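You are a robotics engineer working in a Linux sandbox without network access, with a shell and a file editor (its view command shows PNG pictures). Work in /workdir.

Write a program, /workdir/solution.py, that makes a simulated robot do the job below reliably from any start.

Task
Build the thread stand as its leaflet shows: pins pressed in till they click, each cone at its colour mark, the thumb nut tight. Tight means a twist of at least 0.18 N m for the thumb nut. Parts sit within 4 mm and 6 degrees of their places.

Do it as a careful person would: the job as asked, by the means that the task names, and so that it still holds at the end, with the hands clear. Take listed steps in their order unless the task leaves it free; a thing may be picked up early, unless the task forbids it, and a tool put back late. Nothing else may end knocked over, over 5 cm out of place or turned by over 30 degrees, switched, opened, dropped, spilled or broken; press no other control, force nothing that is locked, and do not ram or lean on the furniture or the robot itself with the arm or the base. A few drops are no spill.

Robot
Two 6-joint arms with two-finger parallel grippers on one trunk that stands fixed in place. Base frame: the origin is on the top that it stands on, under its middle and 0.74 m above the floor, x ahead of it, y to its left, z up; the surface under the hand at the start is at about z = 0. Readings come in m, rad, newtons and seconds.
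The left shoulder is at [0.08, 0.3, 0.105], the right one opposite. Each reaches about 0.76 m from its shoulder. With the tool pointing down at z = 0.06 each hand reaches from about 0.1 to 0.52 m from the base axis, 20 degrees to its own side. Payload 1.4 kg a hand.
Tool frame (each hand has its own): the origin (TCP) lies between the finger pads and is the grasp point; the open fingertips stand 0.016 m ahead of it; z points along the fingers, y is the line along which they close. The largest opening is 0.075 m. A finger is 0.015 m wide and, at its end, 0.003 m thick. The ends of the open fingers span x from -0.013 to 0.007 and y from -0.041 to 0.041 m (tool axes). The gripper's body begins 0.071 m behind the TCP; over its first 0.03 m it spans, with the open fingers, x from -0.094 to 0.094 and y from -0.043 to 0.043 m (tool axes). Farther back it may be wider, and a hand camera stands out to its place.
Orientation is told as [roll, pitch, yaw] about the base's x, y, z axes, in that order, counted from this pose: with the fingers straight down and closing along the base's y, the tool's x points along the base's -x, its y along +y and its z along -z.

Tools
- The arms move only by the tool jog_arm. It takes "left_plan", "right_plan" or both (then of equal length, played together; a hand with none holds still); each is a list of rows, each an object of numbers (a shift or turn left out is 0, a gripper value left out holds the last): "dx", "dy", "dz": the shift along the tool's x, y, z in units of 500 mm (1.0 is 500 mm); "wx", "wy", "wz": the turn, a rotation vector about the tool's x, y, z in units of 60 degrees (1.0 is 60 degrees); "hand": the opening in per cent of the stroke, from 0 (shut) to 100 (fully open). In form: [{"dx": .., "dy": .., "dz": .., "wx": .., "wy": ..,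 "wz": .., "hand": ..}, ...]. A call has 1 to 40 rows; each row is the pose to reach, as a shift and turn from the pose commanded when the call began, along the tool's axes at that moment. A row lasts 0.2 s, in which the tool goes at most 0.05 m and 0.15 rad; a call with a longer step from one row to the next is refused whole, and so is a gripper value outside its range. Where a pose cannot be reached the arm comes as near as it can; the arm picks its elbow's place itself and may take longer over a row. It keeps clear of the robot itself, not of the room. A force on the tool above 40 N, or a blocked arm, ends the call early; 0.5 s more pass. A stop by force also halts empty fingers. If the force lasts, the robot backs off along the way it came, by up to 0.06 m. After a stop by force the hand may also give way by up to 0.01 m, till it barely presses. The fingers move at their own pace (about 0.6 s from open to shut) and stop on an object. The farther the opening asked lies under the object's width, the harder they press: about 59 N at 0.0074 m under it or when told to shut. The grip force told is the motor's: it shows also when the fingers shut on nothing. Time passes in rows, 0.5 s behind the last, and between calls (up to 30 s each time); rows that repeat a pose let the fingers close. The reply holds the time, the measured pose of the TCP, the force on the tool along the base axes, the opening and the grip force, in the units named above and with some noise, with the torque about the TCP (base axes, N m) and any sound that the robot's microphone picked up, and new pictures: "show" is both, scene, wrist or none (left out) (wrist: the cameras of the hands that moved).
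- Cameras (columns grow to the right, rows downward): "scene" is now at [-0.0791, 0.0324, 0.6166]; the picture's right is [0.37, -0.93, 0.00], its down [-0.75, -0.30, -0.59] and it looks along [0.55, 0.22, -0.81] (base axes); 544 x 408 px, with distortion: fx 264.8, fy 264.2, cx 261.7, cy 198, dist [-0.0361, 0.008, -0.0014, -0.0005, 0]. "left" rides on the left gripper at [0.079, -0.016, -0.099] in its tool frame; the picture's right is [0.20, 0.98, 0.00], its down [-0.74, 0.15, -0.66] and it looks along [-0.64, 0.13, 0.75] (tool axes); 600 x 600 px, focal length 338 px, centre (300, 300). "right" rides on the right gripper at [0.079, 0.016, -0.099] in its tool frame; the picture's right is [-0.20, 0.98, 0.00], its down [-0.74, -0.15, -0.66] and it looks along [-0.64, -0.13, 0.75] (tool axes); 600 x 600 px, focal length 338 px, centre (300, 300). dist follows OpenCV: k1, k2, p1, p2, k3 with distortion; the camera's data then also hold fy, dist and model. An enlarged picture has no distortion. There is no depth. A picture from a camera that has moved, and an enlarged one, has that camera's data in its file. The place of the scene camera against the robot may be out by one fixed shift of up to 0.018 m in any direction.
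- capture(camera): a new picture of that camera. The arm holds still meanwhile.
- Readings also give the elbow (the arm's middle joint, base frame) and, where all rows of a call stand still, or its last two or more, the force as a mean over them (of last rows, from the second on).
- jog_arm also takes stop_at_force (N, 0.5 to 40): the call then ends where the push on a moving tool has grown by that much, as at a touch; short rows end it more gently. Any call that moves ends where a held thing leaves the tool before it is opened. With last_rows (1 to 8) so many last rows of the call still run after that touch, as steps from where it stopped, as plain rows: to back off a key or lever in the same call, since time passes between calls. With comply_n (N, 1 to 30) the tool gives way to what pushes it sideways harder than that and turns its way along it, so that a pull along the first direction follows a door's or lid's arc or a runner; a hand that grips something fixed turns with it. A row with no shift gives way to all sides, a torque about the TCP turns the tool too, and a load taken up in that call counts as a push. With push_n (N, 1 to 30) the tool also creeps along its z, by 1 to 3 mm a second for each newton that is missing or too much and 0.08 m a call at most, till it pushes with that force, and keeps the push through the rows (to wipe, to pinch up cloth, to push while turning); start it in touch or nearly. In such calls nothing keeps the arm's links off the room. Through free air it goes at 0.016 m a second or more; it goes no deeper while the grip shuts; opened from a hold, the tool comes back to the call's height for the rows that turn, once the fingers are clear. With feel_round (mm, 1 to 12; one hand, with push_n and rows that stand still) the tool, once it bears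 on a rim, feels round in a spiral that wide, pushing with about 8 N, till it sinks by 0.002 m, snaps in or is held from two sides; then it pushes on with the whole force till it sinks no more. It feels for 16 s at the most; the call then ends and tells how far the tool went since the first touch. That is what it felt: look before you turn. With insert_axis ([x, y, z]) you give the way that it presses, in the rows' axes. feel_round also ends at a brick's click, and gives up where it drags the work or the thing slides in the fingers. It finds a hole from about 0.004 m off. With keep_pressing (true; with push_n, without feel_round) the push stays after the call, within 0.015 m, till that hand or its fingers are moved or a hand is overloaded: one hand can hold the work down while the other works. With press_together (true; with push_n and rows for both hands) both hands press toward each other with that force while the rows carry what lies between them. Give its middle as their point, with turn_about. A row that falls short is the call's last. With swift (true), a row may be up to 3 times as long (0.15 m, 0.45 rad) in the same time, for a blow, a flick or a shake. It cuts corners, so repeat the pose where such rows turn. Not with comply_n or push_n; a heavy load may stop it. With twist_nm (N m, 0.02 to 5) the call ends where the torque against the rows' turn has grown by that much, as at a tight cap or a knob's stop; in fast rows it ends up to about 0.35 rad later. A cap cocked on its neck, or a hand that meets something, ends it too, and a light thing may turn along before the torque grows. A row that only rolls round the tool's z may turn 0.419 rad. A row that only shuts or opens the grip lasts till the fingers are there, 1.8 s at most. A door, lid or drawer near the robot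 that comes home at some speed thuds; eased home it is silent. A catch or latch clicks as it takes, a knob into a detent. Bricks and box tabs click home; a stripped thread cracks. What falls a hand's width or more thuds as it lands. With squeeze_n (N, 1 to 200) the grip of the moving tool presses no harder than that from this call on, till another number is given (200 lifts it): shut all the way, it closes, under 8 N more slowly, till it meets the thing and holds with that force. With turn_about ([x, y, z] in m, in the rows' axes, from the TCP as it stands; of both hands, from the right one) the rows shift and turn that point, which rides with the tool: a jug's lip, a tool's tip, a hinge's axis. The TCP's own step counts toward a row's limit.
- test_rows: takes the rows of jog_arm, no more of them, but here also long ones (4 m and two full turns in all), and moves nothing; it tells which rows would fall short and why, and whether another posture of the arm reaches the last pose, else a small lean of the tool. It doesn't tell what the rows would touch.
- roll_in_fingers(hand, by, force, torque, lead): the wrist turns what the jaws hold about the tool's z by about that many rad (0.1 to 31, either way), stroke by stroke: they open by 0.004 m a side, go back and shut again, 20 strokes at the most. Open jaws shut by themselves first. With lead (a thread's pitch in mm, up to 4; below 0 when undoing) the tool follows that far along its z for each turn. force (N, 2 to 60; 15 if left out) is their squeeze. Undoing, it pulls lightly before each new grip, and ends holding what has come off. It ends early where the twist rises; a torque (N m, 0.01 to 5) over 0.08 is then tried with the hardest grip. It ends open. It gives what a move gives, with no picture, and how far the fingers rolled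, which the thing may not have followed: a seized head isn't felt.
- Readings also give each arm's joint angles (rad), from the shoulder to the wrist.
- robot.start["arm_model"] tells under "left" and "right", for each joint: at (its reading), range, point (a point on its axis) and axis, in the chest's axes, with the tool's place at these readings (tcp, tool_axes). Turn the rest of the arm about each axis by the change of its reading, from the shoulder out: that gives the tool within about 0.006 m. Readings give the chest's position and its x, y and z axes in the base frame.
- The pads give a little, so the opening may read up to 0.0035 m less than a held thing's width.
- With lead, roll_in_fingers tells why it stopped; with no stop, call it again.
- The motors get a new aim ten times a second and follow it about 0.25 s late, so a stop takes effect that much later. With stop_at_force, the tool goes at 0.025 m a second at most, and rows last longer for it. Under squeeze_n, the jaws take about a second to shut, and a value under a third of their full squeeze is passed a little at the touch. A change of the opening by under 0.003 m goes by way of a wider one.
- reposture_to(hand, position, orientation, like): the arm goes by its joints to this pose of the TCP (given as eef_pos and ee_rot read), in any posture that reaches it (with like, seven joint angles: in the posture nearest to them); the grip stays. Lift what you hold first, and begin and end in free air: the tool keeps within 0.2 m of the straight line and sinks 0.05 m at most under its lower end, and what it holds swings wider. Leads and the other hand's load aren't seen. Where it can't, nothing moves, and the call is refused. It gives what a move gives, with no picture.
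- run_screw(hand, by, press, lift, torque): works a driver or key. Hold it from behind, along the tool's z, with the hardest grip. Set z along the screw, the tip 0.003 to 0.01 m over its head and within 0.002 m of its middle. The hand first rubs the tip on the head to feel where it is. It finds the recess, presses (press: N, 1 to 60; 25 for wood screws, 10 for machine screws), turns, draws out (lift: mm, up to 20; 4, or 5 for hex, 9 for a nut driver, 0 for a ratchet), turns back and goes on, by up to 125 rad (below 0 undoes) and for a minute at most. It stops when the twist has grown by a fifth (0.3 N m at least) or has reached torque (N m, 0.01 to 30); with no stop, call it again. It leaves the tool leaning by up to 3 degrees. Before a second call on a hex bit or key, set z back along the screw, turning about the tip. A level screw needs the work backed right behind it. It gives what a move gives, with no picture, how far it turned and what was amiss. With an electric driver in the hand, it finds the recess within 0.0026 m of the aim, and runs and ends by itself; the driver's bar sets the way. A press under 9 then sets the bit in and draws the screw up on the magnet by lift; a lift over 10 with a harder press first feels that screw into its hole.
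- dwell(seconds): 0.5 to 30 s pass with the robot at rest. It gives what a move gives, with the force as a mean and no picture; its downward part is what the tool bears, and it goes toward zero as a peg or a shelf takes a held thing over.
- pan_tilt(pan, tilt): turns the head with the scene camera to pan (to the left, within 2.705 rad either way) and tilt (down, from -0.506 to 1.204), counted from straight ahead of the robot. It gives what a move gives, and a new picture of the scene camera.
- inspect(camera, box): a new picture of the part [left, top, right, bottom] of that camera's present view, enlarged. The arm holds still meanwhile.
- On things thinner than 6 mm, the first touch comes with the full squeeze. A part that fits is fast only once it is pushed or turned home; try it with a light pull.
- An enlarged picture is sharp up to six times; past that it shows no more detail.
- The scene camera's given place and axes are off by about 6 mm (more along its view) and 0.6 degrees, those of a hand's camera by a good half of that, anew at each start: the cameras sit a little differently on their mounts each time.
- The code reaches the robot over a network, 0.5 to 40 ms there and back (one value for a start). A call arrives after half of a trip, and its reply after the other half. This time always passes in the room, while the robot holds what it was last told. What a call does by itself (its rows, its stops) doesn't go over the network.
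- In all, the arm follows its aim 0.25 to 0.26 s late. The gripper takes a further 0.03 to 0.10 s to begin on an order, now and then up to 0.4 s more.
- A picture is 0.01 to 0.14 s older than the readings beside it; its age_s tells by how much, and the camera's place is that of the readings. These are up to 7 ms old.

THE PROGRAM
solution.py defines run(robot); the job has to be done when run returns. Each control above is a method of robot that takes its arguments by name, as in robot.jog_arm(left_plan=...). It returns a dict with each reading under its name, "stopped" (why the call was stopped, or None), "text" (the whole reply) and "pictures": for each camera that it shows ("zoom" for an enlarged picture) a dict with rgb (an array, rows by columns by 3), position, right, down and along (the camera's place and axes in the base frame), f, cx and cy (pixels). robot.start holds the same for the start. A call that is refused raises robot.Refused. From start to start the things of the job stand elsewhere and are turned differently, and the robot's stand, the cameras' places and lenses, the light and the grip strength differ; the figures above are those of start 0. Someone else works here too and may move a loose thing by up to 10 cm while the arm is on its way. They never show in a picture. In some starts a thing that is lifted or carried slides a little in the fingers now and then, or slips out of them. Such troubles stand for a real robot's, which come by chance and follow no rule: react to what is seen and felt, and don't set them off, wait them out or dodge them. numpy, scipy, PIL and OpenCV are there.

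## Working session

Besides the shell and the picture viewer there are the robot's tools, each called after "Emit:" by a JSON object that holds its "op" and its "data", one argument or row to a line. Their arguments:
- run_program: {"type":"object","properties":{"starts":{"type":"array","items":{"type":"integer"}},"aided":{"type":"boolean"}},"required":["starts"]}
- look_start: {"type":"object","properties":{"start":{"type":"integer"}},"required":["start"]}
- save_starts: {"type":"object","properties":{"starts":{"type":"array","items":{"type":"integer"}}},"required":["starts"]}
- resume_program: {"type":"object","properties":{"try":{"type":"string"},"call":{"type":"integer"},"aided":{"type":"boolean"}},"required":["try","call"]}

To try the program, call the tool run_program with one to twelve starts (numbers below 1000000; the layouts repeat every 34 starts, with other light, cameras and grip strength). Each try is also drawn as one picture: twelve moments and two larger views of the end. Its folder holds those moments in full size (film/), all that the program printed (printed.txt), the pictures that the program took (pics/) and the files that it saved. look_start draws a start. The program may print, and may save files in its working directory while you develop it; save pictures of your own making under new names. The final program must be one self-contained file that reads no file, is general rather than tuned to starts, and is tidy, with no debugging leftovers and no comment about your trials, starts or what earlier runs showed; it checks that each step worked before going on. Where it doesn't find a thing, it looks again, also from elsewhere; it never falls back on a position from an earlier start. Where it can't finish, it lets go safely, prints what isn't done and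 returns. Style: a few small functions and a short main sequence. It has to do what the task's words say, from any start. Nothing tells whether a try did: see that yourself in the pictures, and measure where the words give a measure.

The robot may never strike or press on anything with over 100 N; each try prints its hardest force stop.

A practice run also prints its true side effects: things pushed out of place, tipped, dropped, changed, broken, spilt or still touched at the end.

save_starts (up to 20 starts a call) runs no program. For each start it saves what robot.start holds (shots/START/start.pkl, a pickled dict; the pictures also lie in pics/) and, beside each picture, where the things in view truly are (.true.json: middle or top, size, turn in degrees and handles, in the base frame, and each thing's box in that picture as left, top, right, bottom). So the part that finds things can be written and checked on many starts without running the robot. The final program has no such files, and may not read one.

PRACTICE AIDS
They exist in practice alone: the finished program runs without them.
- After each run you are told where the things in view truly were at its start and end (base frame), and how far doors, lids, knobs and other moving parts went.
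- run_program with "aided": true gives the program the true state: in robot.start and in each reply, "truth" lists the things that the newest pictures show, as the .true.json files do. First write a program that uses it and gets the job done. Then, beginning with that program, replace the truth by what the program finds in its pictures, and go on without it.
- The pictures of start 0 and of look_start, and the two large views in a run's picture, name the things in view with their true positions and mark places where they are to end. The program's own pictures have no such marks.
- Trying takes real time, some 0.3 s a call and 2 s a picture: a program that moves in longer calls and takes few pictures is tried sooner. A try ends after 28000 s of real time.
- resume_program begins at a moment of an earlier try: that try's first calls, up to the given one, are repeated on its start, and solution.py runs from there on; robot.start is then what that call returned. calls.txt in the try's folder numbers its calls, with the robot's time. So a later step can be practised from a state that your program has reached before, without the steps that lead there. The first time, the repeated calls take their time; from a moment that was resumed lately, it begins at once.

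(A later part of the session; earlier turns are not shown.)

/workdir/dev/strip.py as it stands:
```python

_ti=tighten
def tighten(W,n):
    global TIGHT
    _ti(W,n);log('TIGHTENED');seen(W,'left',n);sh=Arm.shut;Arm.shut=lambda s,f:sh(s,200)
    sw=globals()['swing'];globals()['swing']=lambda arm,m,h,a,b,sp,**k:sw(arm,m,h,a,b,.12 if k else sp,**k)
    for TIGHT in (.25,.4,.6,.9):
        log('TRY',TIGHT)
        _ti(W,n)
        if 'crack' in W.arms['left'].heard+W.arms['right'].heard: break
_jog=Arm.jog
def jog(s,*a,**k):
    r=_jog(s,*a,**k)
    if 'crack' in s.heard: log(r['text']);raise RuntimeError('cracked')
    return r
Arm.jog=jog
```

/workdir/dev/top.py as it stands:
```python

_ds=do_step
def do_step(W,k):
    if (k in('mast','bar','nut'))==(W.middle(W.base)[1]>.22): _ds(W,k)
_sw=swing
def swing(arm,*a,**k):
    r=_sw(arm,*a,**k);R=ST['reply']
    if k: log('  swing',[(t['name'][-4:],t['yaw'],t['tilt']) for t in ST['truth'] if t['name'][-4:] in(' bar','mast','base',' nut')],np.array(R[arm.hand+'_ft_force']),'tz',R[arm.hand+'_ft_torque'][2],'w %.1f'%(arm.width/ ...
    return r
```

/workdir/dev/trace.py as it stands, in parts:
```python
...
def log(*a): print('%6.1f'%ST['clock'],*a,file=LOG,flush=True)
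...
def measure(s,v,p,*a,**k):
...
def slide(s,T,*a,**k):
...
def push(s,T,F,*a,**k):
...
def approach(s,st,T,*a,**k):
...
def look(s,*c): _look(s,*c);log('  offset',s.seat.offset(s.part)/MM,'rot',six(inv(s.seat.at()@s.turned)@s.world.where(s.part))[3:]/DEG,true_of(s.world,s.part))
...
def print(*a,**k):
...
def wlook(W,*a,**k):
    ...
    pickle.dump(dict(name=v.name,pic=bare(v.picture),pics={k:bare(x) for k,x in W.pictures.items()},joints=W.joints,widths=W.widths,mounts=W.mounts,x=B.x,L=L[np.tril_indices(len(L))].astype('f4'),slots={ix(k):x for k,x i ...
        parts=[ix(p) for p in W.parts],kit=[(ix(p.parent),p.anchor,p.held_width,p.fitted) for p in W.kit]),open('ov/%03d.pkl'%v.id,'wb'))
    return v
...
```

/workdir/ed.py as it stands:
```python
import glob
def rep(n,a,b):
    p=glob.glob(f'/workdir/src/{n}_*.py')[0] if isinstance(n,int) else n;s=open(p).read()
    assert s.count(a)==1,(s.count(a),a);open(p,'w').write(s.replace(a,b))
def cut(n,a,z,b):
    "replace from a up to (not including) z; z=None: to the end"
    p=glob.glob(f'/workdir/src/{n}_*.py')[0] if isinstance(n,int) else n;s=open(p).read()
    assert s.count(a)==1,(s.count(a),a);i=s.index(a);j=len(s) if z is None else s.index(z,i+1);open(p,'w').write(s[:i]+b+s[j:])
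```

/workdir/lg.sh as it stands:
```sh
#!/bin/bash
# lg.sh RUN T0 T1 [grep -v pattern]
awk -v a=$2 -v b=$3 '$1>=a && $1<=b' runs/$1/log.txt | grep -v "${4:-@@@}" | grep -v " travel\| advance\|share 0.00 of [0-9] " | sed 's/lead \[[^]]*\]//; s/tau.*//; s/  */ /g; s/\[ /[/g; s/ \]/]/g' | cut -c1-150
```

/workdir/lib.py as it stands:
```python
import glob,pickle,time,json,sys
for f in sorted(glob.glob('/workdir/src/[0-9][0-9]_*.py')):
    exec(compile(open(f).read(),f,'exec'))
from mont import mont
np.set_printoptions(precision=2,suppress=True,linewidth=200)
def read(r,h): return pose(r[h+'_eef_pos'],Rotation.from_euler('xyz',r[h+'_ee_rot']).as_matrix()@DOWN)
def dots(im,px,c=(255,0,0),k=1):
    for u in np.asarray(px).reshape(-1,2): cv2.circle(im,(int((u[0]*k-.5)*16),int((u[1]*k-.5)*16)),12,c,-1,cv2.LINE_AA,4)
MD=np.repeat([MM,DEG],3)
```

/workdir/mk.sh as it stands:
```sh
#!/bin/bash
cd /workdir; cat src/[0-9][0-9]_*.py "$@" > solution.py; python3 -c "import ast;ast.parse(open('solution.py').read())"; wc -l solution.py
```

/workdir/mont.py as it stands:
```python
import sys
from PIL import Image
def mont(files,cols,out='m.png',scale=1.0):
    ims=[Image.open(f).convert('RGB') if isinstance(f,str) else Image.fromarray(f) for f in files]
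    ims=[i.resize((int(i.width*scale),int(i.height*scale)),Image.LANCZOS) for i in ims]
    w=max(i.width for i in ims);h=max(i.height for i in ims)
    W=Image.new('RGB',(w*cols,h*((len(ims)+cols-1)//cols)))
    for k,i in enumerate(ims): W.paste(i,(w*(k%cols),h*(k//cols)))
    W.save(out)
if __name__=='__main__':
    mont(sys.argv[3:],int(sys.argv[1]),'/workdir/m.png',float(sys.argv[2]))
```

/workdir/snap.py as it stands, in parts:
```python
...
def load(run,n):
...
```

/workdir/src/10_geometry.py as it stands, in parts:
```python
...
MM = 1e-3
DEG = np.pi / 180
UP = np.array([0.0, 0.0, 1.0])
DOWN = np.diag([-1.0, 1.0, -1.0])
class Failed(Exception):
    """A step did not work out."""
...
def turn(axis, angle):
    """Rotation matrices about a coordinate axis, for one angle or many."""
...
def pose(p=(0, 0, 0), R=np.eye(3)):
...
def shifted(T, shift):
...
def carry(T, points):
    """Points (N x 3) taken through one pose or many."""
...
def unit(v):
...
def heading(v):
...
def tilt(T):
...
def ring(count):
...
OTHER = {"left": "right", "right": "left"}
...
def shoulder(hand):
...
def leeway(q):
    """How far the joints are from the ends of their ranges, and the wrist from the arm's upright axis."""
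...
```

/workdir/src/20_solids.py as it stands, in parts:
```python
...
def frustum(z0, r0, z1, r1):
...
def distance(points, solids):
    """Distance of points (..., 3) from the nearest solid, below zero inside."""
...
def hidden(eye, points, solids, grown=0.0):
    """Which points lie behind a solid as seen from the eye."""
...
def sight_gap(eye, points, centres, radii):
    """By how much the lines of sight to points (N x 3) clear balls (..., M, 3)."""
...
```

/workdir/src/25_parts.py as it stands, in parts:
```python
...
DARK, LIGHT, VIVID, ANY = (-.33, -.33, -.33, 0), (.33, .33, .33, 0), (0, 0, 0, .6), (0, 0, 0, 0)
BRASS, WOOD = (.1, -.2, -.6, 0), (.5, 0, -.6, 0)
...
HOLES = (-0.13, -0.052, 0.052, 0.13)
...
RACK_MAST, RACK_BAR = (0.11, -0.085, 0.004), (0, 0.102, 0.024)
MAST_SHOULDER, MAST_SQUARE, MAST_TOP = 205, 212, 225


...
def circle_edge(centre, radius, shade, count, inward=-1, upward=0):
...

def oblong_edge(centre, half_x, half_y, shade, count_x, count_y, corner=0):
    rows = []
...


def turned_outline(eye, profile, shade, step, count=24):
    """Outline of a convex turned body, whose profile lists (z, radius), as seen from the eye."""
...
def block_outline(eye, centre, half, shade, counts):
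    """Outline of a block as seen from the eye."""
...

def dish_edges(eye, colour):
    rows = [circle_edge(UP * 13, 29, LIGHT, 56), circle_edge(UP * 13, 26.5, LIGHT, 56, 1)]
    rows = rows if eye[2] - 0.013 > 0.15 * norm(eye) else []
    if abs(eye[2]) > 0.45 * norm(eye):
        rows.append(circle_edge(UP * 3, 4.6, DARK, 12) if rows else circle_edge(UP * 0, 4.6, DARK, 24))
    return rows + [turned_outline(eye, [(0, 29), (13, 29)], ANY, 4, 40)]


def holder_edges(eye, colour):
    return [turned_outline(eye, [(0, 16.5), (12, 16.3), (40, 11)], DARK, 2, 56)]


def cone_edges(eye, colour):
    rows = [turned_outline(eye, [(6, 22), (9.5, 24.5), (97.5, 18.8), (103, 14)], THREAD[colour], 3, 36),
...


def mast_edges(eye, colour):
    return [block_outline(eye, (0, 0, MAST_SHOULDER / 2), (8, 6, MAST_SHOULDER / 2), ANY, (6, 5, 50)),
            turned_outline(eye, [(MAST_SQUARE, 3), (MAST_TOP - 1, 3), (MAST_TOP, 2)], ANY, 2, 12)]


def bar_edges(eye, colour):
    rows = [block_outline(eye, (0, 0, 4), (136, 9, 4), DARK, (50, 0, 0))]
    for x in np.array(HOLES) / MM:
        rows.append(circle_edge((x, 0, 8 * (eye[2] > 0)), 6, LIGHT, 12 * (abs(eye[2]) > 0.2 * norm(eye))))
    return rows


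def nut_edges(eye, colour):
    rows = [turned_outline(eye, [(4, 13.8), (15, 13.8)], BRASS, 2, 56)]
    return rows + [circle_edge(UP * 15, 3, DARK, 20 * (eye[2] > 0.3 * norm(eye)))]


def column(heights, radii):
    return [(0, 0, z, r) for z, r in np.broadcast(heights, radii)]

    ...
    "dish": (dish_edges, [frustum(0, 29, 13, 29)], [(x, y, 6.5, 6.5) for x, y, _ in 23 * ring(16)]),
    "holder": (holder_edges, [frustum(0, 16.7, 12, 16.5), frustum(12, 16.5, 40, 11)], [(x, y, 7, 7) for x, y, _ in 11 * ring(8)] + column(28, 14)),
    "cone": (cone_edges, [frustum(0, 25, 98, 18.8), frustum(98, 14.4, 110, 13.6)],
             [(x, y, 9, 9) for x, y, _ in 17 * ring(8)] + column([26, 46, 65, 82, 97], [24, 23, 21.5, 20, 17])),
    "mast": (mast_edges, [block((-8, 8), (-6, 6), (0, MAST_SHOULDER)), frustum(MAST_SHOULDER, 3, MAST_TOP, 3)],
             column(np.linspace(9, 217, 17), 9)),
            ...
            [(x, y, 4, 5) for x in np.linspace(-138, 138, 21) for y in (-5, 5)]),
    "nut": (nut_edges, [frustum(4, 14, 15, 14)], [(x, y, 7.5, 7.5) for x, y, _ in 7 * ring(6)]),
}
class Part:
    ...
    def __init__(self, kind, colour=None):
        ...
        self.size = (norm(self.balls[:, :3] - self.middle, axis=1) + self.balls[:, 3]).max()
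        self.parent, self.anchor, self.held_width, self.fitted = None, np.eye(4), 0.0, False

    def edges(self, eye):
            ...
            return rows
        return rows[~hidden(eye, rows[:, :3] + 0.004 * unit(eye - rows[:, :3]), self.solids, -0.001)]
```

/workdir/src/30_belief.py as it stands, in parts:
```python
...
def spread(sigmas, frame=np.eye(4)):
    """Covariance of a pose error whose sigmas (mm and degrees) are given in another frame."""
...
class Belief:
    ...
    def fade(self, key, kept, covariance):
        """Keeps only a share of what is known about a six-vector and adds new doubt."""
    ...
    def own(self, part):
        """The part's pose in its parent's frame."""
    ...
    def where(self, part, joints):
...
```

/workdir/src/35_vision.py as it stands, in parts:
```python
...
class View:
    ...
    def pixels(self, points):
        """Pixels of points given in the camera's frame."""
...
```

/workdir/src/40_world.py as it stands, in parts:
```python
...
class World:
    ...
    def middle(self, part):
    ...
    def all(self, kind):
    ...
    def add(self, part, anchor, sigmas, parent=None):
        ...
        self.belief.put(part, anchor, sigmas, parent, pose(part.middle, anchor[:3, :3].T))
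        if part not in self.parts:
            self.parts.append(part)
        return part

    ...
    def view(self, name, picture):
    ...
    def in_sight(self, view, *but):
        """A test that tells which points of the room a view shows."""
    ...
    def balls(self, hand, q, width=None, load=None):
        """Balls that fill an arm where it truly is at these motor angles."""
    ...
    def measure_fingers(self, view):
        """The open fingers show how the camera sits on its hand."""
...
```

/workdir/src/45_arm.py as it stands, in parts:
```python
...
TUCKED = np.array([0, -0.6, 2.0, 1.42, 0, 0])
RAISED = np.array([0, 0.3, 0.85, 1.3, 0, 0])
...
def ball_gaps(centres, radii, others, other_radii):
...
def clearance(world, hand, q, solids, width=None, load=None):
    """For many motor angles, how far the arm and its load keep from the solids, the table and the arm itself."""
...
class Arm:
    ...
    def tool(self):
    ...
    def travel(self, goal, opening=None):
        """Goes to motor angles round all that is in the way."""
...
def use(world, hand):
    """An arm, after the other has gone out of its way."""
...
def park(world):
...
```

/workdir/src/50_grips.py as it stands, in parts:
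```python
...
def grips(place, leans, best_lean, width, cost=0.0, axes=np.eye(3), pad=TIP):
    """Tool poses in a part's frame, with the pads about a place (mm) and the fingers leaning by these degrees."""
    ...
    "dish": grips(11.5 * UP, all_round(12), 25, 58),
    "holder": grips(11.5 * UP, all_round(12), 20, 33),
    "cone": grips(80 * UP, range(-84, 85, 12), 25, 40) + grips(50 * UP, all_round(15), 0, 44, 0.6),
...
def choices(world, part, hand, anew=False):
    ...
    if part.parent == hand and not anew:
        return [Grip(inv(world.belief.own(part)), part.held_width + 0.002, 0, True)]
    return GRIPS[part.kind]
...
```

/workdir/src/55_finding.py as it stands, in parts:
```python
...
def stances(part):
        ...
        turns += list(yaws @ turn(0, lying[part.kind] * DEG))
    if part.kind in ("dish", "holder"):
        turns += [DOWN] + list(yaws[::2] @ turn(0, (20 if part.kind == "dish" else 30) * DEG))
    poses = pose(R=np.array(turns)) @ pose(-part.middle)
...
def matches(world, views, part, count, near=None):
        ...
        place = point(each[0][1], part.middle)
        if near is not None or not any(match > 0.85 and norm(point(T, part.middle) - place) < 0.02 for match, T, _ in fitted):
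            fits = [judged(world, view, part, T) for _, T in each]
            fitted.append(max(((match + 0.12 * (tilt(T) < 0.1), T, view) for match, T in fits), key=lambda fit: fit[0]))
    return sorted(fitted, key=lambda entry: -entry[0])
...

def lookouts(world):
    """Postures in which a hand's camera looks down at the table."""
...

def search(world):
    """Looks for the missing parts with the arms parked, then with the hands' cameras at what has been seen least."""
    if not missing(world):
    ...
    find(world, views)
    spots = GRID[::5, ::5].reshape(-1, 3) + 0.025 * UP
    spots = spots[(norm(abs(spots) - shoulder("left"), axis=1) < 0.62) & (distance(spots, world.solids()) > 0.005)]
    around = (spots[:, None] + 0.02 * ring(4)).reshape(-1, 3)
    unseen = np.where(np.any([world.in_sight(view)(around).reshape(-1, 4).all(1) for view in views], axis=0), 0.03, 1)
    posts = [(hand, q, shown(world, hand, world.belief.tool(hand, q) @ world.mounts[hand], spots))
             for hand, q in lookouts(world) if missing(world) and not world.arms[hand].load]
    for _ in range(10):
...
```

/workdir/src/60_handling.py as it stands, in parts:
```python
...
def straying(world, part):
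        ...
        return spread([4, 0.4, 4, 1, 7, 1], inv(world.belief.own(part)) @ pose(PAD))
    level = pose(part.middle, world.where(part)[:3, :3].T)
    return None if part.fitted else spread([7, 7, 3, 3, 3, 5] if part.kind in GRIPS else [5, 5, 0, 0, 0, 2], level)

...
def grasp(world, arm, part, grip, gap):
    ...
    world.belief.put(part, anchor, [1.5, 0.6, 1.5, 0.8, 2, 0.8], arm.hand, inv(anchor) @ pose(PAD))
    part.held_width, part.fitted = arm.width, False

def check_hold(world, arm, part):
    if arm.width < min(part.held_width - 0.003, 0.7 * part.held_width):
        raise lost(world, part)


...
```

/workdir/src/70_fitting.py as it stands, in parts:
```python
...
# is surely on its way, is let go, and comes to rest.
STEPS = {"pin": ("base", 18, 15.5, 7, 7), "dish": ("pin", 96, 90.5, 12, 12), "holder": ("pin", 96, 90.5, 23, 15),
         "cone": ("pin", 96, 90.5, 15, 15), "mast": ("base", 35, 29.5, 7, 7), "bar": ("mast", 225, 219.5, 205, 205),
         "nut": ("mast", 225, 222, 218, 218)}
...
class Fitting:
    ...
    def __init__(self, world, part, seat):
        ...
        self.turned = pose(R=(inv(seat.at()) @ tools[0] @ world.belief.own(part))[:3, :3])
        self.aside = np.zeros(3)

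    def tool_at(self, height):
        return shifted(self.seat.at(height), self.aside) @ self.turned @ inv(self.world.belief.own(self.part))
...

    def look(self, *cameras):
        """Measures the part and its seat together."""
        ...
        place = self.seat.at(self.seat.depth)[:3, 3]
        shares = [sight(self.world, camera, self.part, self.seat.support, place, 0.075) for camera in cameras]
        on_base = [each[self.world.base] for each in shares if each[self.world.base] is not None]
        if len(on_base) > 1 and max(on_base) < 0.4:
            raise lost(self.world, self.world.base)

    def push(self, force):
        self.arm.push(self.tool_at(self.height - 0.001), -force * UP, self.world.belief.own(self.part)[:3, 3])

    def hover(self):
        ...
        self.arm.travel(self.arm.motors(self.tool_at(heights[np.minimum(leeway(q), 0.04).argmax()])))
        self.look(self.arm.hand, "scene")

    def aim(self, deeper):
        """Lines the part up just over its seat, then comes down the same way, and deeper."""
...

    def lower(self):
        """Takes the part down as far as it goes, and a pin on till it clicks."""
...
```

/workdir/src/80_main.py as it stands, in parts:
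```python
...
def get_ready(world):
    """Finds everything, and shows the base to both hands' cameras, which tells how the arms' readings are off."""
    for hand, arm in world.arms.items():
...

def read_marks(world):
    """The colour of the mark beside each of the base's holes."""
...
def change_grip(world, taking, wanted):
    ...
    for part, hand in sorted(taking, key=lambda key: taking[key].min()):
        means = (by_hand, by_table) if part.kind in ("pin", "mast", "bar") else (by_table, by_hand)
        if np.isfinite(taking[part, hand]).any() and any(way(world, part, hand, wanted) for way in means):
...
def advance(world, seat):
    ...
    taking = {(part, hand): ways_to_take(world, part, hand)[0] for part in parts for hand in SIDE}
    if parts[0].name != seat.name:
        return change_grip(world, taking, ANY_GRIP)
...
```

View /workdir/m.png

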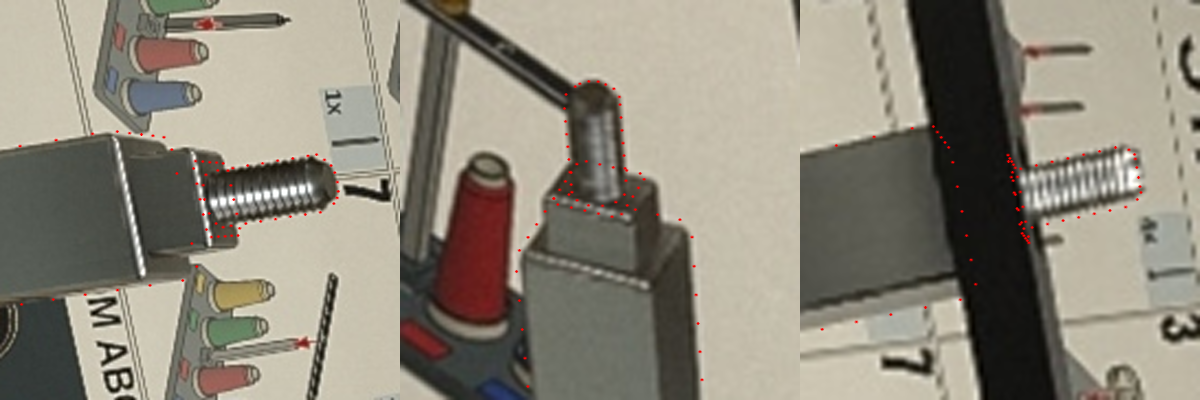

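```bash
cd /workdir && export OMP_NUM_THREADS=1 OPENBLAS_NUM_THREADS=1 && grep "FOUND \(nut\|dish\)\| find$\|search$" runs/016_start19/log.txt | head -24 | sed 's/  */ /g; s/TRUE.*est-true//' | tr '\n' ';'; python3 - <<'E'
from ed import *
cut(25,"def holder_edges","def cone_edges",'''def holder_edges(eye, colour):
    return [turned_outline(eye, [(0, 17.5), (10.5, 17.4), (40, 11.8)], DARK, 2, 56), bore(eye, 4.55, 40, 24)]


''')
cut(25,"def dish_edges","def holder_edges",'''def dish_edges(eye, colour):
    count = 56 * (eye[2] - 0.013 > 0.15 * norm(eye))
    return [turned_outline(eye, [(0, 29), (13, 29)], ANY, 4, 40), bore(eye, 4.6, 3.5, 16, 0.45),
            circle_edge(UP * 13, 29, LIGHT, count), circle_edge(UP * 13, 26.5, LIGHT, count, 1)]


''')
rep(25,"def oblong_edge(",'''def bore(eye, radius, height, count, least_slope=0.25):
    """The end of a dark bore along the axis that faces the eye."""
    end = UP * height * (eye[2] > 0)
    return circle_edge(end, radius, DARK, count * (abs(unit(eye - end * MM)[2]) > least_slope))


def oblong_edge(''')
cut(25,"def mast_edges","def column",'''def mast_edges(eye, colour):
    return [block_outline(eye, (0, 0, 102.5), (8, 6, 102.5), ANY, (10, 8, 34)),
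            block_outline(eye, (0, 0, 208.5), (5, 5, 3.5), ANY, (0, 0, 4)),
            turned_outline(eye, [(212, 3), (223.5, 3), (225, 2)], ANY, 2, 16)]


def bar_edges(eye, colour):
    face, count = 8 * (eye[2] > 0), int(abs(eye[2]) > 0.2 * norm(eye))
    rows = [block_outline(eye, (0, 0, 4), (136, 9, 4), DARK, (50, 0, 0)), oblong_edge(UP * face, 5.4, 5.4, DARK, 3 * count, 4 * count)]
    return rows + [circle_edge((x / MM, 0, face), 6, LIGHT, 12 * count) for x in HOLES]


def nut_edges(eye, colour):
    wheel, collar = (turned_outline(eye, [(low, r), (high, r)], BRASS, 2, 4 * round(r)) for low, high, r in ((5, 15, 13.8), (0, 5, 7)))
    return [wheel, collar[collar[:, 2] < 0.004], bore(eye, 3.2, 15, 24)]


''')
rep(25,"MAST_SHOULDER, MAST_SQUARE, MAST_TOP = 205, 212, 225\n","")
rep(25,"(0, MAST_SHOULDER)), frustum(MAST_SHOULDER, 3, MAST_TOP, 3)]","(0, 205)), frustum(205, 3, 225, 3)]")
rep(25,"[frustum(0, 16.7, 12, 16.5), frustum(12, 16.5, 40, 11)]","[frustum(0, 17.5, 10, 17.4), frustum(10, 17.4, 40, 11.8)]")
rep(25,"frustum(4, 14, 15, 14)","frustum(5, 14, 15, 14)")
rep(25,"rows[:, :3] + 0.004 * unit(eye - rows[:, :3]), self.solids, -0.001)]","rows[:, :3] + 0.003 * unit(eye - rows[:, :3]), self.solids, -0.001)]")
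rep(50,'all_round(12), 20, 33)','all_round(12), 20, 34.5)')
rep(50,'"holder": grips(11.5 * UP','"holder": grips(9.5 * UP')
rep(55,'''    if part.kind in ("dish", "holder"):
        turns += [DOWN] + list(yaws[::2] @ turn(0, (20 if part.kind == "dish" else 30) * DEG))''','''    if part.kind in ("dish", "holder", "nut"):
        turns += [DOWN] + list(yaws[::2] @ turn(0, (20 if part.kind == "dish" else 30) * DEG))''')
rep(55,"match + 0.12 * (tilt(T) < 0.1)","match + 0.2 * (tilt(T) < 0.1)")
rep(55,"match > 0.85 and norm","match > 0.9 and norm")
cut(55,"def lookouts(","def search(",'''def lookouts(world, hand):
    """Free postures in which a hand's camera looks down at the table, each with the camera's pose."""
    q = np.array([posture + [swing * SIDE[hand], 0, 0, 0, 0, roll] for posture in (TUCKED, RAISED)
                  for swing in np.arange(-1.6, 1.7, 0.4) for roll in (-1.8, -0.9, 0, 0.9, 1.8)])
    q = q[clearance(world, hand, q, world.solids(hand)) > 0.03]
    return [] if world.arms[hand].load else zip(q, world.belief.tool(hand, q) @ world.mounts[hand])


def shown(world, hand, camera, spots, solids):
    """Which spots the camera of a hand would show clear of its own fingers."""
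    picture = world.view(hand, world.pictures[hand])
    shares = picture.pixels(carry(inv(camera), spots)) / picture.size
    good = ((shares > 0.08) & (shares < [0.92, 0.45])).all(1)
    good[good] = ~hidden(camera[:3, 3], spots[good], solids, 0.004)
    return good


def watch(world, hand, place, *but):
    """Brings the camera of a free hand to where it sees a place from another side than the head. Tells if it can."""
    busy, solids, posts = world.balls(OTHER[hand], world.joints[OTHER[hand]]), world.solids(*but), []
    for q, camera in lookouts(world, hand):
        ray, heads = camera[:3, 3] - place, world.camera("scene")[:3, 3] - place
        if (shown(world, hand, camera, place[None], solids)[0] and sight_gap(place + ray, place[None], *busy)[0] > 0.005
                and ball_gaps(*world.balls(hand, q), *busy) > 0.07):
            posts.append((norm(ray) + 0.5 * (unit(ray) @ unit(heads)) ** 2, q))
    if posts:
        world.arms[hand].travel(min(posts, key=lambda post: post[0])[1])
    return bool(posts)


''')
rep(55,'''    spots = GRID[::5, ::5].reshape(-1, 3) + 0.025 * UP
    spots = spots[(norm(abs(spots) - shoulder("left"), axis=1) < 0.62) & (distance(spots, world.solids()) > 0.005)]''','''    spots, solids = GRID[::5, ::5].reshape(-1, 3) + 0.025 * UP, world.solids()
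    spots = spots[(norm(abs(spots) - shoulder("left"), axis=1) < 0.62) & (distance(spots, solids) > 0.005)]''')
rep(55,'''    posts = [(hand, q, shown(world, hand, world.belief.tool(hand, q) @ world.mounts[hand], spots))
             for hand, q in lookouts(world) if missing(world) and not world.arms[hand].load]''','''    posts = [(hand, q, shown(world, hand, camera, spots, solids))
             for hand in SIDE if missing(world) for q, camera in lookouts(world, hand)]''')
rep(60,'''    level = pose(part.middle, world.where(part)[:3, :3].T)
    return None if part.fitted else spread(''','''    if world.base in stack(part.parent):
        return None if part.fitted else spread([0, 0, 8, 0, 0, 0])
    level = pose(part.middle, world.where(part)[:3, :3].T)
    return spread(''')
rep(60,'''    if arm.width < min(part.held_width - 0.003, 0.7 * part.held_width):
        raise lost(world, part)
''','''    if arm.width < 0.003:
        raise lost(world, part)
''')
rep(70,'"holder": ("pin", 96, 90.5, 23, 15)','"holder": ("pin", 96, 90.5, 26, 16)')
rep(70,'"cone": ("pin", 96, 90.5, 15, 15)','"cone": ("pin", 96, 90.5, 16, 16)')
rep(70,'("mast", 225, 219.5, 205, 205)','("mast", 225, 209, 205, 205)')
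rep(70,'''        self.aside = np.zeros(3)

    def tool_at''','''        self.aside, self.cameras = np.zeros(3), [self.arm.hand, "scene"]

    def tool_at''')
cut(70,'''        self.look(self.arm.hand, "scene")

    def aim''',"    def lower",'''        self.look()

    def call_helper(self):
        """Lets the free hand's camera look on."""
        helper, place = OTHER[self.arm.hand], self.seat.at(self.seat.depth + 0.008)[:3, 3]
        if helper not in self.cameras and watch(self.world, helper, place, self.part):
            self.cameras.append(helper)
            self.look()

    def aim(self):
        """Lines the part up just over its seat, then comes down the same way, and deeper."""
        arm, depth = self.arm, self.seat.depth
        for _ in range(3):
            arm.approach(self.tool_at(depth + 0.019), self.tool_at(depth + 0.008))
            self.look()
            miss = arm.miss(self.tool_at(depth + 0.008), self.world.belief.own(self.part)[:3, 3])
            if norm(miss * [1, 1, 0.5]) < 0.0025:
                break
        arm.approach(self.tool_at(depth + 0.014), self.tool_at(self.seat.started_at - 0.0035), learn=False)

    def enter(self):
        """Gets the part started on its seat; after a miss it tries a little to one side or another."""
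        for misses, aside in enumerate(np.vstack([np.zeros((3, 3)), 0.0012 * ring(4), 0.0024 * ring(6)])):
            if misses == (0 if self.part.kind == "mast" else 2):
                self.call_helper()
            self.aside = aside
            self.aim()
            if self.height > self.seat.started_at - 0.0015:
                self.push(3)
            self.look()
            if self.height < self.seat.started_at and norm(self.seat.offset(self.part)[:2]) < 0.006:
                self.aside = np.zeros(3)
                return
            self.arm.slide(shifted(self.arm.tool, (self.seat.depth + 0.018 - self.height) * UP), 0.1, learn=False)
            self.world.belief.fade(self.part, 1, 0.1 * straying(self.world, self.part))
        raise Failed(f"the {self.part.name} doesn't go on")

''')
rep(70,"def look(self, *cameras):","def look(self):")
rep(70,"for camera in cameras]","for camera in self.cameras]")
E
./mk.sh dev/trace.py dev/top.py dev/strip.py; python3 -c "import solution"; echo 5 19 | xargs -P2 -n1 python3 mock.py
```

```text
 14.6 search; 21.0 find; 56.6 FOUND dish [360.2 270.2 19.8] tilt 1  [-8.8 -3.8 0.8]; 56.6 FOUND dish [361. 535.1 6.7] tilt 1  [-7. -3.9 -0.3]; 58.9 FOUND dish [201. 120.5 9.1] tilt 1  [-9. -3.5 2.1]; 63.0 FOUND nut [366.2 451.3 18.6] tilt 1 ; 68.6 find; 79.6 find; 87.4 find; 103.0 find; 113.7 find; 121.4 find; 121.4 FOUND dish [205.4 150.8 23.1] tilt 4  [-4.6 26.8 16.1]; 322.1 search; 332.7 find; 342.7 find; 353.1 find; 366.5 find; 380.8 find; 386.7 find; 395.7 find; 395.7 FOUND dish [157.9 325.2 12.4] tilt 1  [2.9 0.2 5.4]; 616.1 search; 683.2 search;2178 solution.py
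19 20/618s Rp40 Rp30 Rp30 Rp40 Rd24 Ld24 Ld24 Ld-12 Lh12 Lh24 Rh12 Rh12 Lb36 Lr36 Lg24 Ly36 Rm48 Rb48 Ln38 
5 20/631s Lp30 Lp30 Lp40 Rp40 Ld36 Ld24 Ld36 Ld24 Lh12 Lh12 Lh24 Lh24 Lb24 Lr36 Ly36 Lg36 Lm72 Lb16 Rb-30 HAND Ln38 
```

```bash
cd /workdir && export OMP_NUM_THREADS=1 OPENBLAS_NUM_THREADS=1 && python3 - <<'E'
from ed import *
cut(55,"def search(",None,'''def take_bearings(world, hand):
    """A whole view of a hand's camera, in which the fingers and the slabs tell how the arm's readings are off."""
    view = world.look(hand)
    if world.widths[hand] > 0.07:
        world.measure_fingers(view)
    for slab in world.all("base") + world.all("rack") + world.all("board"):
        world.measure(view, slab)
    return view


def overview(world):
    """Looks for the missing parts with the head's camera."""
    park(world)
    views = [world.look("scene", np.array([x, y, 0.03]), 0.2) for y in (0.66, 0.33, 0, -0.33, -0.66) for x in (0.18, 0.45)]
    find(world, views)
    return views


def search(world):
    """Looks for the missing parts with the head's camera, then with the hands' at what has been seen least."""
    views = overview(world) if missing(world) else []
    if not missing(world):
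        return
    spots, solids = GRID[::5, ::5].reshape(-1, 3) + 0.025 * UP, world.solids()
    spots = spots[(norm(abs(spots) - shoulder("left"), axis=1) < 0.62) & (distance(spots, solids) > 0.005)]
    around = (spots[:, None] + 0.02 * ring(4)).reshape(-1, 3)
    unseen = np.where(np.any([world.in_sight(view)(around).reshape(-1, 4).all(1) for view in views], axis=0), 0.03, 1)
    unseen *= np.exp(-((spots[:, 1] - np.mean([0] + [world.middle(part)[1] for part in world.parts])) / 0.55) ** 2)
    posts = [(hand, q, shown(world, hand, camera, spots, solids)) for hand in SIDE for q, camera in lookouts(world, hand)]
    for _ in range(10):
        if missing(world) and posts:
            hand, q, good = posts.pop(np.argmax([unseen @ good for _, _, good in posts]))
            with suppress(Failed):
                use(world, hand).travel(q)
                find(world, [take_bearings(world, hand)])
                unseen[good] *= 0.03


''')
cut(80,'''    search(world)
    if world.base not in''',"def read_marks",'''    overview(world)
    for slab in (world.all("base") + world.all("rack") + world.all("board"))[:1]:
        for hand, side in SIDE.items():
            use(world, hand).travel(TUCKED + [heading(world.middle(slab) - shoulder(hand)) - 0.4 * side, 0, 0, 0, 0, 0])
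            take_bearings(world, hand)
    search(world)
    if world.base not in world.parts:
        raise Failed("the base is nowhere to be seen")


''')
rep(80,'''"""Finds everything, and shows the base to both hands' cameras, which tells how the arms' readings are off."""''','''"""Parks the arms, finds everything, and lets both hands take their bearings."""''')
rep(25,"self.parent, self.anchor, self.held_width, self.fitted = None, np.eye(4), 0.0, False","self.parent, self.anchor, self.astray, self.fitted = None, np.eye(4), False, False")
rep(50,"part.held_width + 0.002","world.widths[hand] + 0.002")
rep(60,"part.held_width, part.fitted = arm.width, False","part.astray = part.fitted = False")
rep(70,'''            raise lost(self.world, self.world.base)
''','''            raise lost(self.world, self.world.base)
        if max(each[self.part] or 0 for each in shares) < 0.45:
            self.part.astray = True
            raise Failed(f"the {self.part.name} has shifted in the fingers")
''')
rep(80,"if parts[0].name != seat.name:","if parts[0].name != seat.name or parts[0].astray:")
rep(80,'''if part.kind in ("pin", "mast", "bar") else''','''if part.kind in ("pin", "mast", "bar") and wanted is not ANY_GRIP else''')
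rep(40,'''        if part not in self.parts:
            self.parts.append(part)
''','''        part.astray = part.fitted = False
        if part not in self.parts:
            self.parts.append(part)
''')
rep('dev/trace.py','p.held_width','p.astray');rep('snap.py','p.held_width','p.astray')
E
grep -n held_width src/[0-9]*.py; ./mk.sh dev/trace.py dev/top.py dev/strip.py; python3 -c "import solution"
```

```text
2197 solution.py
```

Emit:
{"op": "run_program", "data": {
  "starts": [19,5],
  "aided": true
}}

```text
start 19: the program ran to its end; ended at 998 s after 580 calls; force stops 0; side effects: none; picture: runs/017_start19/film.png
truly, at the start (base frame, m): thread stand base middle [0.36, 0.055, 0.018], turned -90.0 degrees; cone dish middle [0.155, 0.325, 0.007], turned -8.0 degrees; cone holder middle [0.468, -0.013, 0.02], turned -147.0 degrees; yellow thread cone middle [0.485, 0.374, 0.067], turned 108.0 degrees; cone dish middle [0.369, 0.274, 0.019], turned -17.0 degrees; cone holder middle [0.167, -0.202, 0.02], turned 102.0 degrees; green thread cone middle [0.286, 0.498, 0.067], turned 160.0 degrees; cone dish middle [0.21, 0.124, 0.007], turned -38.0 degrees; cone holder middle [0.242, -0.061, 0.02], turned -50.0 degrees; red thread cone middle [0.458, 0.468, 0.067], turned 90.0 degrees; cone dish middle [0.368, 0.539, 0.007], turned 5.0 degrees; cone holder middle [0.487, -0.261, 0.036], turned -153.0 degrees; blue thread cone middle [0.468, 0.258, 0.067], turned -95.0 degrees; steel mast middle [0.48, -0.355, 0.117], turned -90.0 degrees; thread guide bar middle [0.37, -0.168, 0.028], turned 0.0 degrees; spool pin middle [0.405, -0.22, 0.052], turned 90.0 degrees
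truly, at the end (base frame, m): thread stand base middle [0.36, 0.055, 0.018], turned -90.0 degrees; cone dish middle [0.436, -0.021, 0.036], turned 14.0 degrees; cone holder middle [0.471, -0.025, 0.02], turned -138.0 degrees; yellow thread cone middle [0.485, 0.374, 0.067], turned 108.0 degrees; cone dish middle [0.368, 0.002, 0.026], turned -55.0 degrees; cone holder middle [0.367, 0.108, 0.043], turned 164.0 degrees; green thread cone middle [0.286, 0.498, 0.067], turned 160.0 degrees; cone dish middle [0.368, -0.075, 0.026], turned -68.0 degrees; cone holder middle [0.117, 0.102, 0.015], turned 107.0 degrees; red thread cone middle [0.458, 0.468, 0.067], turned 90.0 degrees; cone dish middle [0.368, 0.108, 0.026], turned 113.0 degrees; cone holder middle [0.367, 0.003, 0.043], turned -97.0 degrees; blue thread cone middle [0.468, 0.258, 0.067], turned -95.0 degrees; steel mast middle [0.48, -0.355, 0.117], turned -90.0 degrees; thread guide bar middle [0.37, -0.168, 0.028], turned 0.0 degrees; spool pin middle [0.366, 0.109, 0.055], turned 150.0 degrees
Trouble with the dish: the left arm was stopped: out of reach.
Trouble with the holder: the holder is not where it was.
Trouble with the holder: found no way to take the holder.
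Trouble with the holder: the holder doesn't go on.
Trouble with the holder: found no way to bring the holder.
enough
clock 998

start 5: the program ran to its end; ended at 545 s after 328 calls; force stops 0; side effects: none; picture: runs/017_start5/film.png
truly, at the start (base frame, m): thread stand base middle [0.36, 0.255, 0.018], turned -90.0 degrees; cone dish middle [0.258, 0.685, 0.019], turned -104.0 degrees; cone holder middle [0.486, 0.117, 0.02], turned -82.0 degrees; yellow thread cone middle [0.451, 0.522, 0.067], turned -18.0 degrees; cone dish middle [0.086, 0.483, 0.007], turned -114.0 degrees; cone holder middle [0.196, -0.195, 0.02], turned 7.0 degrees; green thread cone middle [0.351, 0.648, 0.067], turned -104.0 degrees; cone dish middle [0.357, 0.463, 0.019], turned -2.0 degrees; cone holder middle [0.222, 0.154, 0.02], turned 113.0 degrees; red thread cone middle [0.463, 0.682, 0.067], turned 63.0 degrees; cone dish middle [0.176, 0.387, 0.007], turned -132.0 degrees; cone holder middle [0.449, -0.015, 0.036], turned -43.0 degrees; blue thread cone middle [0.473, 0.429, 0.055], turned -21.0 degrees; steel mast middle [0.48, -0.155, 0.117], turned -90.0 degrees; thread guide bar middle [0.37, 0.032, 0.028], turned 0.0 degrees; spool pin middle [0.405, -0.02, 0.052], turned 90.0 degrees
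truly, at the end (base frame, m): thread stand base middle [0.36, 0.255, 0.018], turned -90.0 degrees; cone dish middle [0.258, 0.685, 0.019], turned -104.0 degrees; cone holder middle [0.486, 0.117, 0.02], turned -82.0 degrees; yellow thread cone middle [0.451, 0.522, 0.067], turned -18.0 degrees; cone dish middle [0.086, 0.483, 0.007], turned -114.0 degrees; green thread cone middle [0.351, 0.648, 0.067], turned -104.0 degrees; cone dish middle [0.357, 0.463, 0.019], turned -2.0 degrees; cone holder middle [0.222, 0.154, 0.02], turned 113.0 degrees; red thread cone middle [0.463, 0.682, 0.067], turned 63.0 degrees; cone dish middle [0.176, 0.387, 0.007], turned -132.0 degrees; cone holder middle [0.449, -0.015, 0.036], turned -43.0 degrees; blue thread cone middle [0.473, 0.429, 0.055], turned -21.0 degrees; steel mast middle [0.368, 0.255, 0.12], turned -90.0 degrees; thread guide bar middle [0.368, 0.255, 0.216], turned -86.0 degrees; spool pin middle [0.405, -0.02, 0.052], turned 90.0 degrees; spool pin middle [0.405, -0.07, 0.052], turned 90.0 degrees
Trouble with the bar: the bar doesn't sit in its place.
Trouble with the nut: the fingers don't get round the nut.
Trouble with the nut: the fingers don't get round the nut.
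Trouble with the nut: the fingers don't get round the nut.
Trouble with the nut: the fingers don't get round the nut.
enough
clock 545
```

```bash
cd /workdir; cat > sm.sh <<'E'
#!/bin/bash
# short summary of a run
for r in "$@"; do echo "== $r"; awk '/ aim$/{n++} /SEATED/{sub(/TRUE.*tilt/,"t"); sub(/est-true.*/,""); sub(/SEATED/,"S"); print $0, "x" n; n=0} /PRINT [A-Z]| ! heard [^s]| ! stopped stopped|put_down|by_hand| ! .*reach|TIGHT/{print}' runs/$r/log.txt | sed 's/  */ /g; s/PRINT Trouble with the//; s/; the commanded.*//' | cut -c1-130; done
E
chmod +x sm.sh; ./sm.sh 017_start5 017_start19
```

```text
== 017_start5
 161.7 S mast [ 0.5 3.8 -1. ] t 0 yaw -90.0 x1
 161.7 by_hand bar left
 234.8 S bar [-0.4 0. 2.5] t 4 yaw -90.0 x1
 234.8  bar: the bar doesn't sit in its place.
 423.1 S bar [ 0. 0. -1.2] t 0 yaw -86.0 x7
 433.5 ! left hand out of reach, approached as far as the arm can row 1 (row 1: the arm can't take that pose from this posture; sh
 459.5  nut: the fingers don't get round the nut.
 488.3  nut: the fingers don't get round the nut.
 516.5  nut: the fingers don't get round the nut.
 545.1  nut: the fingers don't get round the nut.
== 017_start19
 170.2 S pin [ 1. -0.5 0.6] t 0 yaw 90.0 x2
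 211.3 S pin [ 0.7 -0.4 1. ] t 0 yaw 150.0 x1
 264.6 S pin [-0. 0. 0.1] t 0 yaw 150.0 x1
 315.2 S pin [ 0.1 0.1 -0. ] t 0 yaw 150.0 x1
 353.2 S dish [-1.3 0.3 0.1] t 0 yaw -68.0 x1
 402.1 S dish [-0.7 0.5 -0.1] t 0 yaw -55.0 x1
 448.6 S dish [-0.6 -0.1 0.1] t 0 yaw 113.0 x1
 453.4 ! left hand out of reach, approached as far as the arm can row 16 (row 16: the arm would meet the robot's body; short by 0.
 454.1  dish: the left arm was stopped: out of reach.
 487.0 S dish [-0.1 0.2 0.6] t 0 yaw 15.0 x1
 528.6  holder: the holder is not where it was.
 559.9 ! heard thud
 666.0  holder: found no way to take the holder.
 922.9  holder: the holder doesn't go on.
 946.8 S holder [-0.1 1.2 -0.8] t 1 yaw 164.0 x15
 997.6 S holder [ 0.1 -0.3 -1.6] t 0 yaw -97.0 x1
 997.6  holder: found no way to bring the holder.
```

```bash
cd /workdir && grep -h "out of reach, app" runs/017_start*/log.txt | cut -c1-330; ./lg.sh 017_start19 487.1 529 "approach\|aim\|push\|base\|rack\|board\|enter\|hover" | cut -c1-125; ./lg.sh 017_start19 690 740 "approach\|aim\|push\|base\|rack\|board\|enter\|hover\|slide" | cut -c1-125;  ./lg.sh 017_start5 424 460 "base\|rack\|board" | head -14
```

```text
 453.4   ! left hand out of reach, approached as far as the arm can row 16 (row 16: the arm would meet the robot's body; short by 0.007 m and 0.017 rad)
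 433.5   ! left hand out of reach, approached as far as the arm can row 1 (row 1: the arm can't take that pose from this posture; short by 0.0 m and 0.052 rad)
 495.3 see#136 left holder share 0.90 of 122 d [0.5 -1.5 -1.8 0. 0.2 4.2]
 500.0 see#137 left holder share 0.84 of 122 d [2.1 0.8 -0.4 0.2 -0. -0.3]
 502.7 slide [3.2 -1.5 -23.6] miss [0.5 -0.3 0.5] F [-0.2 -1. 3.3] w 58.6
 502.7 grasp left holder
 504.2 shut w 33.5 30.1
 506.3 slide [0. 0. 35.] miss [1.5 -0.5 1.7] F [-0.1 1.4 -5.] w 33.5
 506.3 see#138 left holder share 0.81 of 106 d [0.7 0.1 1.2 -0.2 0.3 0.]
 506.3 fit holder
 510.9 see#139 left pin share 0.88 of 48 d [0.4 0.3 -0.2 -0.1 0.6 -1.3]
 510.9 see#139 left holder share 0.79 of 106 d [0.1 0. -0. -0. 0.1 0.]
 510.9 see#140 scene pin share 0.82 of 49 d [0.1 0.1 -0. -0.1 0.1 -1.1]
 510.9 see#140 scene holder share 0.90 of 63 d [-2.1 0.3 0.9 -0.6 -0.2 0.2]
 510.9 offset [-1.4 -0.1 107.4] rot [-0. 0. 3.] TRUE [367. 185. 151.] tilt 1 yaw -8.0 est-true [-2. -0.8 -0.7]
 515.5 see#141 left pin share 0.98 of 42 d [-0. 0. 0. -0. 0.1 -0.1]
 515.5 see#141 left holder share 0.76 of 107 d [1.4 -0.1 -0.6 0.5 -0.3 -0.]
 515.5 see#142 scene pin share 0.90 of 42 d [0.1 0.1 -0. -0.1 0. -0.4]
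 515.5 see#142 scene holder share 0.86 of 54 d [0.4 -0.1 -0.2 -0.1 0.1 -0.]
 515.5 offset [0.2 -0.9 90.9] rot [0.7 -0.4 1.2] TRUE [368. 185. 135.] tilt 1 yaw -11.0 est-true [-1.5 0.2 -1.2]
 521.2 see#143 left pin share 0.92 of 26 d [-0.2 -0.2 -0. -0. 0.1 -0.1]
 521.2 see#143 left holder share 0.81 of 106 d [0.1 -0. -0. 0. 0. 0.]
 521.2 see#144 scene pin share 0.88 of 26 d [0. 0. -0. 0. -0. -0.1]
 521.2 see#144 scene holder share 0.83 of 52 d [0. 0.1 0. -0. 0. -0.]
 521.2 offset [0.5 1. 67.6] rot [0.3 0.5 0.1] TRUE [367. 187. 112.] tilt 0 yaw -12.0 est-true [-1.4 -0.6 -1.6]
 521.2 lower
 524.8 slide [0.8 -1.2 -58.6] miss [0.9 0.9 3.] F [0.5 -0.5 4.3] w 33.5
 524.8 let_go
 528.6 see#145 left pin share 0.36 of 28 d [-0. 0. 0. 0. 0. -0.]
 528.6 see#145 left holder share 0.26 of 68 d [-0. -0. -0. 0. 0. 0.]
 528.6 see#146 scene pin share 0.58 of 24 d [-0. -0. -0. 0. -0. 0.1]
 528.6 see#146 scene holder share 0.32 of 45 d [-0. 0. 0. -0. 0. -0.]
 528.6 FAIL in let_go the holder is not where it was
 528.6 FAIL in fit the holder is not where it was
 528.6 PRINT Trouble with the holder: the holder is not where it was.
 528.6 get_clear
 528.6 search
 695.2 see#209 left holder share 0.90 of 122 d [-1.1 -1. -0.7 0.1 0.1 2.3]
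 699.4 see#210 left holder share 0.89 of 122 d [0.4 0.1 -0.4 0.1 -0.1 1.2]
 701.5 see#211 left holder share 0.87 of 122 d [3.1 0.3 1.5 -0. -0.1 1.2]
 705.5 see#212 left holder share 0.85 of 122 d [-2.5 -0. -1.5 0.2 0.2 -0.4]
 707.9 grasp left holder
 709.4 shut w 34.0 29.5
 711.6 see#213 left holder share 0.83 of 112 d [0. 0. 0.8 0. -0.2 -0.]
 711.6 fit holder
 716.7 see#214 left pin share 0.94 of 50 d [-0.7 -2. 1.1 -0.3 -0.2 -0.1]
 716.7 see#214 left holder share 0.79 of 112 d [0.1 -0. -0. -0. 0.1 -0.]
 718.3 see#215 scene pin share 0.33 of 49 d [0. -0. 0. -0. 0. -0.]
 718.3 see#215 scene holder share 0.92 of 32 d [4.6 0. -2.6 -0.6 2.3 0.]
 718.3 offset [3.3 -1.3 107.6] rot [-0.8 2. 0.4] TRUE [368. 187. 155.] tilt 1 yaw 175.0 est-true [1.5 0.7 -4.5]
 722.6 see#216 left pin share 1.00 of 44 d [1.4 0.6 -0.2 0.1 -0.4 0.2]
 722.6 see#216 left holder share 0.83 of 110 d [-4.1 -0.2 2.2 0.4 -1.6 0.2]
 722.6 see#217 scene pin share 0.66 of 38 d [-0.2 -0.6 0. 0. -0. 0.2]
 722.6 see#217 scene holder share 1.00 of 33 d [-0.9 0.2 -0.3 0. 0.6 0.1]
 722.6 offset [0.4 2.6 86.3] rot [0.1 -0.5 -0.1] TRUE [365. 187. 131.] tilt 3 yaw 175.0 est-true [-1.2 0.1 -1.6]
 727.1 see#218 left pin share 1.00 of 45 d [0.2 -0.7 0.7 -0.1 -0.2 -0.]
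 727.1 see#218 left holder share 0.83 of 111 d [-0.2 0. 0.1 0. -0.3 -0.]
 727.1 see#219 scene pin share 0.53 of 40 d [-0.1 -0.2 -0. -0. 0. 0.]
 727.1 see#219 scene holder share 0.91 of 33 d [0.5 0.1 0.3 0. 0. 0.]
 727.1 offset [-0. -0.1 88.3] rot [-0. -0.4 -0.2] TRUE [367. 185. 134.] tilt 2 yaw 175.0 est-true [-1.2 0.3 -2.6]
 735.1 height 77.0
 735.1 see#220 left pin share 0.80 of 40 d [-0.5 -0.3 0.1 -0. -0.1 0.1]
 735.1 see#220 left holder share 0.85 of 111 d [-0.1 0. 0. -0. -0.2 -0.]
 735.1 see#221 scene pin share 0.35 of 34 d [-0. 0. 0. 0. -0. 0.]
 735.1 see#221 scene holder share 0.94 of 32 d [0.6 0.1 -1.4 0.2 3.5 0.]
 735.1 offset [0.6 -2.6 76.5] rot [0. 2.3 -0.4] TRUE [369. 184. 123.] tilt 3 yaw 176.0 est-true [0.2 0. -3.3]
 427.4 reach_for left nut
 433.5 ! left hand out of reach, approached as far as the arm can row 1 (row 1: the arm can't take that pose from this posture; short by 0.0 m and 0.0
 433.5 see#149 left nut share 0.69 of 105 d [0.5 1.4 4.5 1.3 0.3 0.4]
 436.9 approach miss [-0.7 -1.9 -4.5] 
 436.9 see#150 left nut share 0.70 of 105 d [0.8 -1.1 0. 0. 0.1 -0.1]
 439.9 slide [8.2 2.2 -22.1] miss [3.9 4.8 2.8] F [-0.3 1.3 4.7] w 52.0
 441.8 slide [-14.6 -6.4 42.2] miss [-2.1 1.4 -1.6] F [1.4 -1.2 -5.1] w 52.0
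 441.8 see#151 left nut share 0.70 of 103 d [-0.7 1.3 0.6 0.2 0. -0.]
 445.8 approach miss [3.3 4.3 3.1] 
 445.8 see#152 left nut share 0.71 of 107 d [-0. -1.5 -0.5 -0.2 0.1 0.6]
 448.9 slide [11.6 8. -14.9] miss [1.9 7. 2.6] F [-1.5 2.3 4.] w 52.0
 450.8 slide [-16.6 -4.1 41.9] miss [0.2 -1.6 -4.6] F [1.8 -0.5 -5.1] w 52.0
 450.8 see#153 left nut share 0.71 of 104 d [0.1 1.3 0.5 0.2 -0.1 0.3]
 454.6 approach miss [2.5 4. 3.1] 
```

```bash
cd /workdir && grep "^ *4[34][0-9]\..*\(approach\|slide\)" runs/017_start5/log.txt | head -4 | sed 's/  */ /g'; python3 -c "
from snap import *
W,v=load('017_start5',152);print(W.joints['left'],leeway(W.joints['left']))"; A=runs/017_start19/ov; B=runs/017_start5/ov; python3 mont.py 4 0.62 $A/143.jpg $A/145.jpg $A/146.jpg $A/220.jpg $A/221.jpg $B/152.jpg
```

```text
 433.5 ! left hand out of reach, approached as far as the arm can row 1 (row 1: the arm can't take that pose from this posture; short by 0.0 m and 0.052 rad)
 436.9 approach miss [-0.7 -1.9 -4.5] lead [ 4.4 -7.5 62.1 -91.4 -12.5 2.7]
 439.9 slide [ 8.2 2.2 -22.1] miss [3.9 4.8 2.8] lead [ 5.1 1.3 55.2 -90.6 -37.4 16.8] F [-0.3 1.3 4.7] w 52.0
 441.8 slide [-14.6 -6.4 42.2] miss [-2.1 1.4 -1.6] lead [ 25.3 -52.3 23.9 -27.7 -57.6 31.7] F [ 1.4 -1.2 -5.1] w 52.0
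[ 0.92 -0.05  2.27  0.36 -0.2   0.3 ] 0.7876505491588328
```

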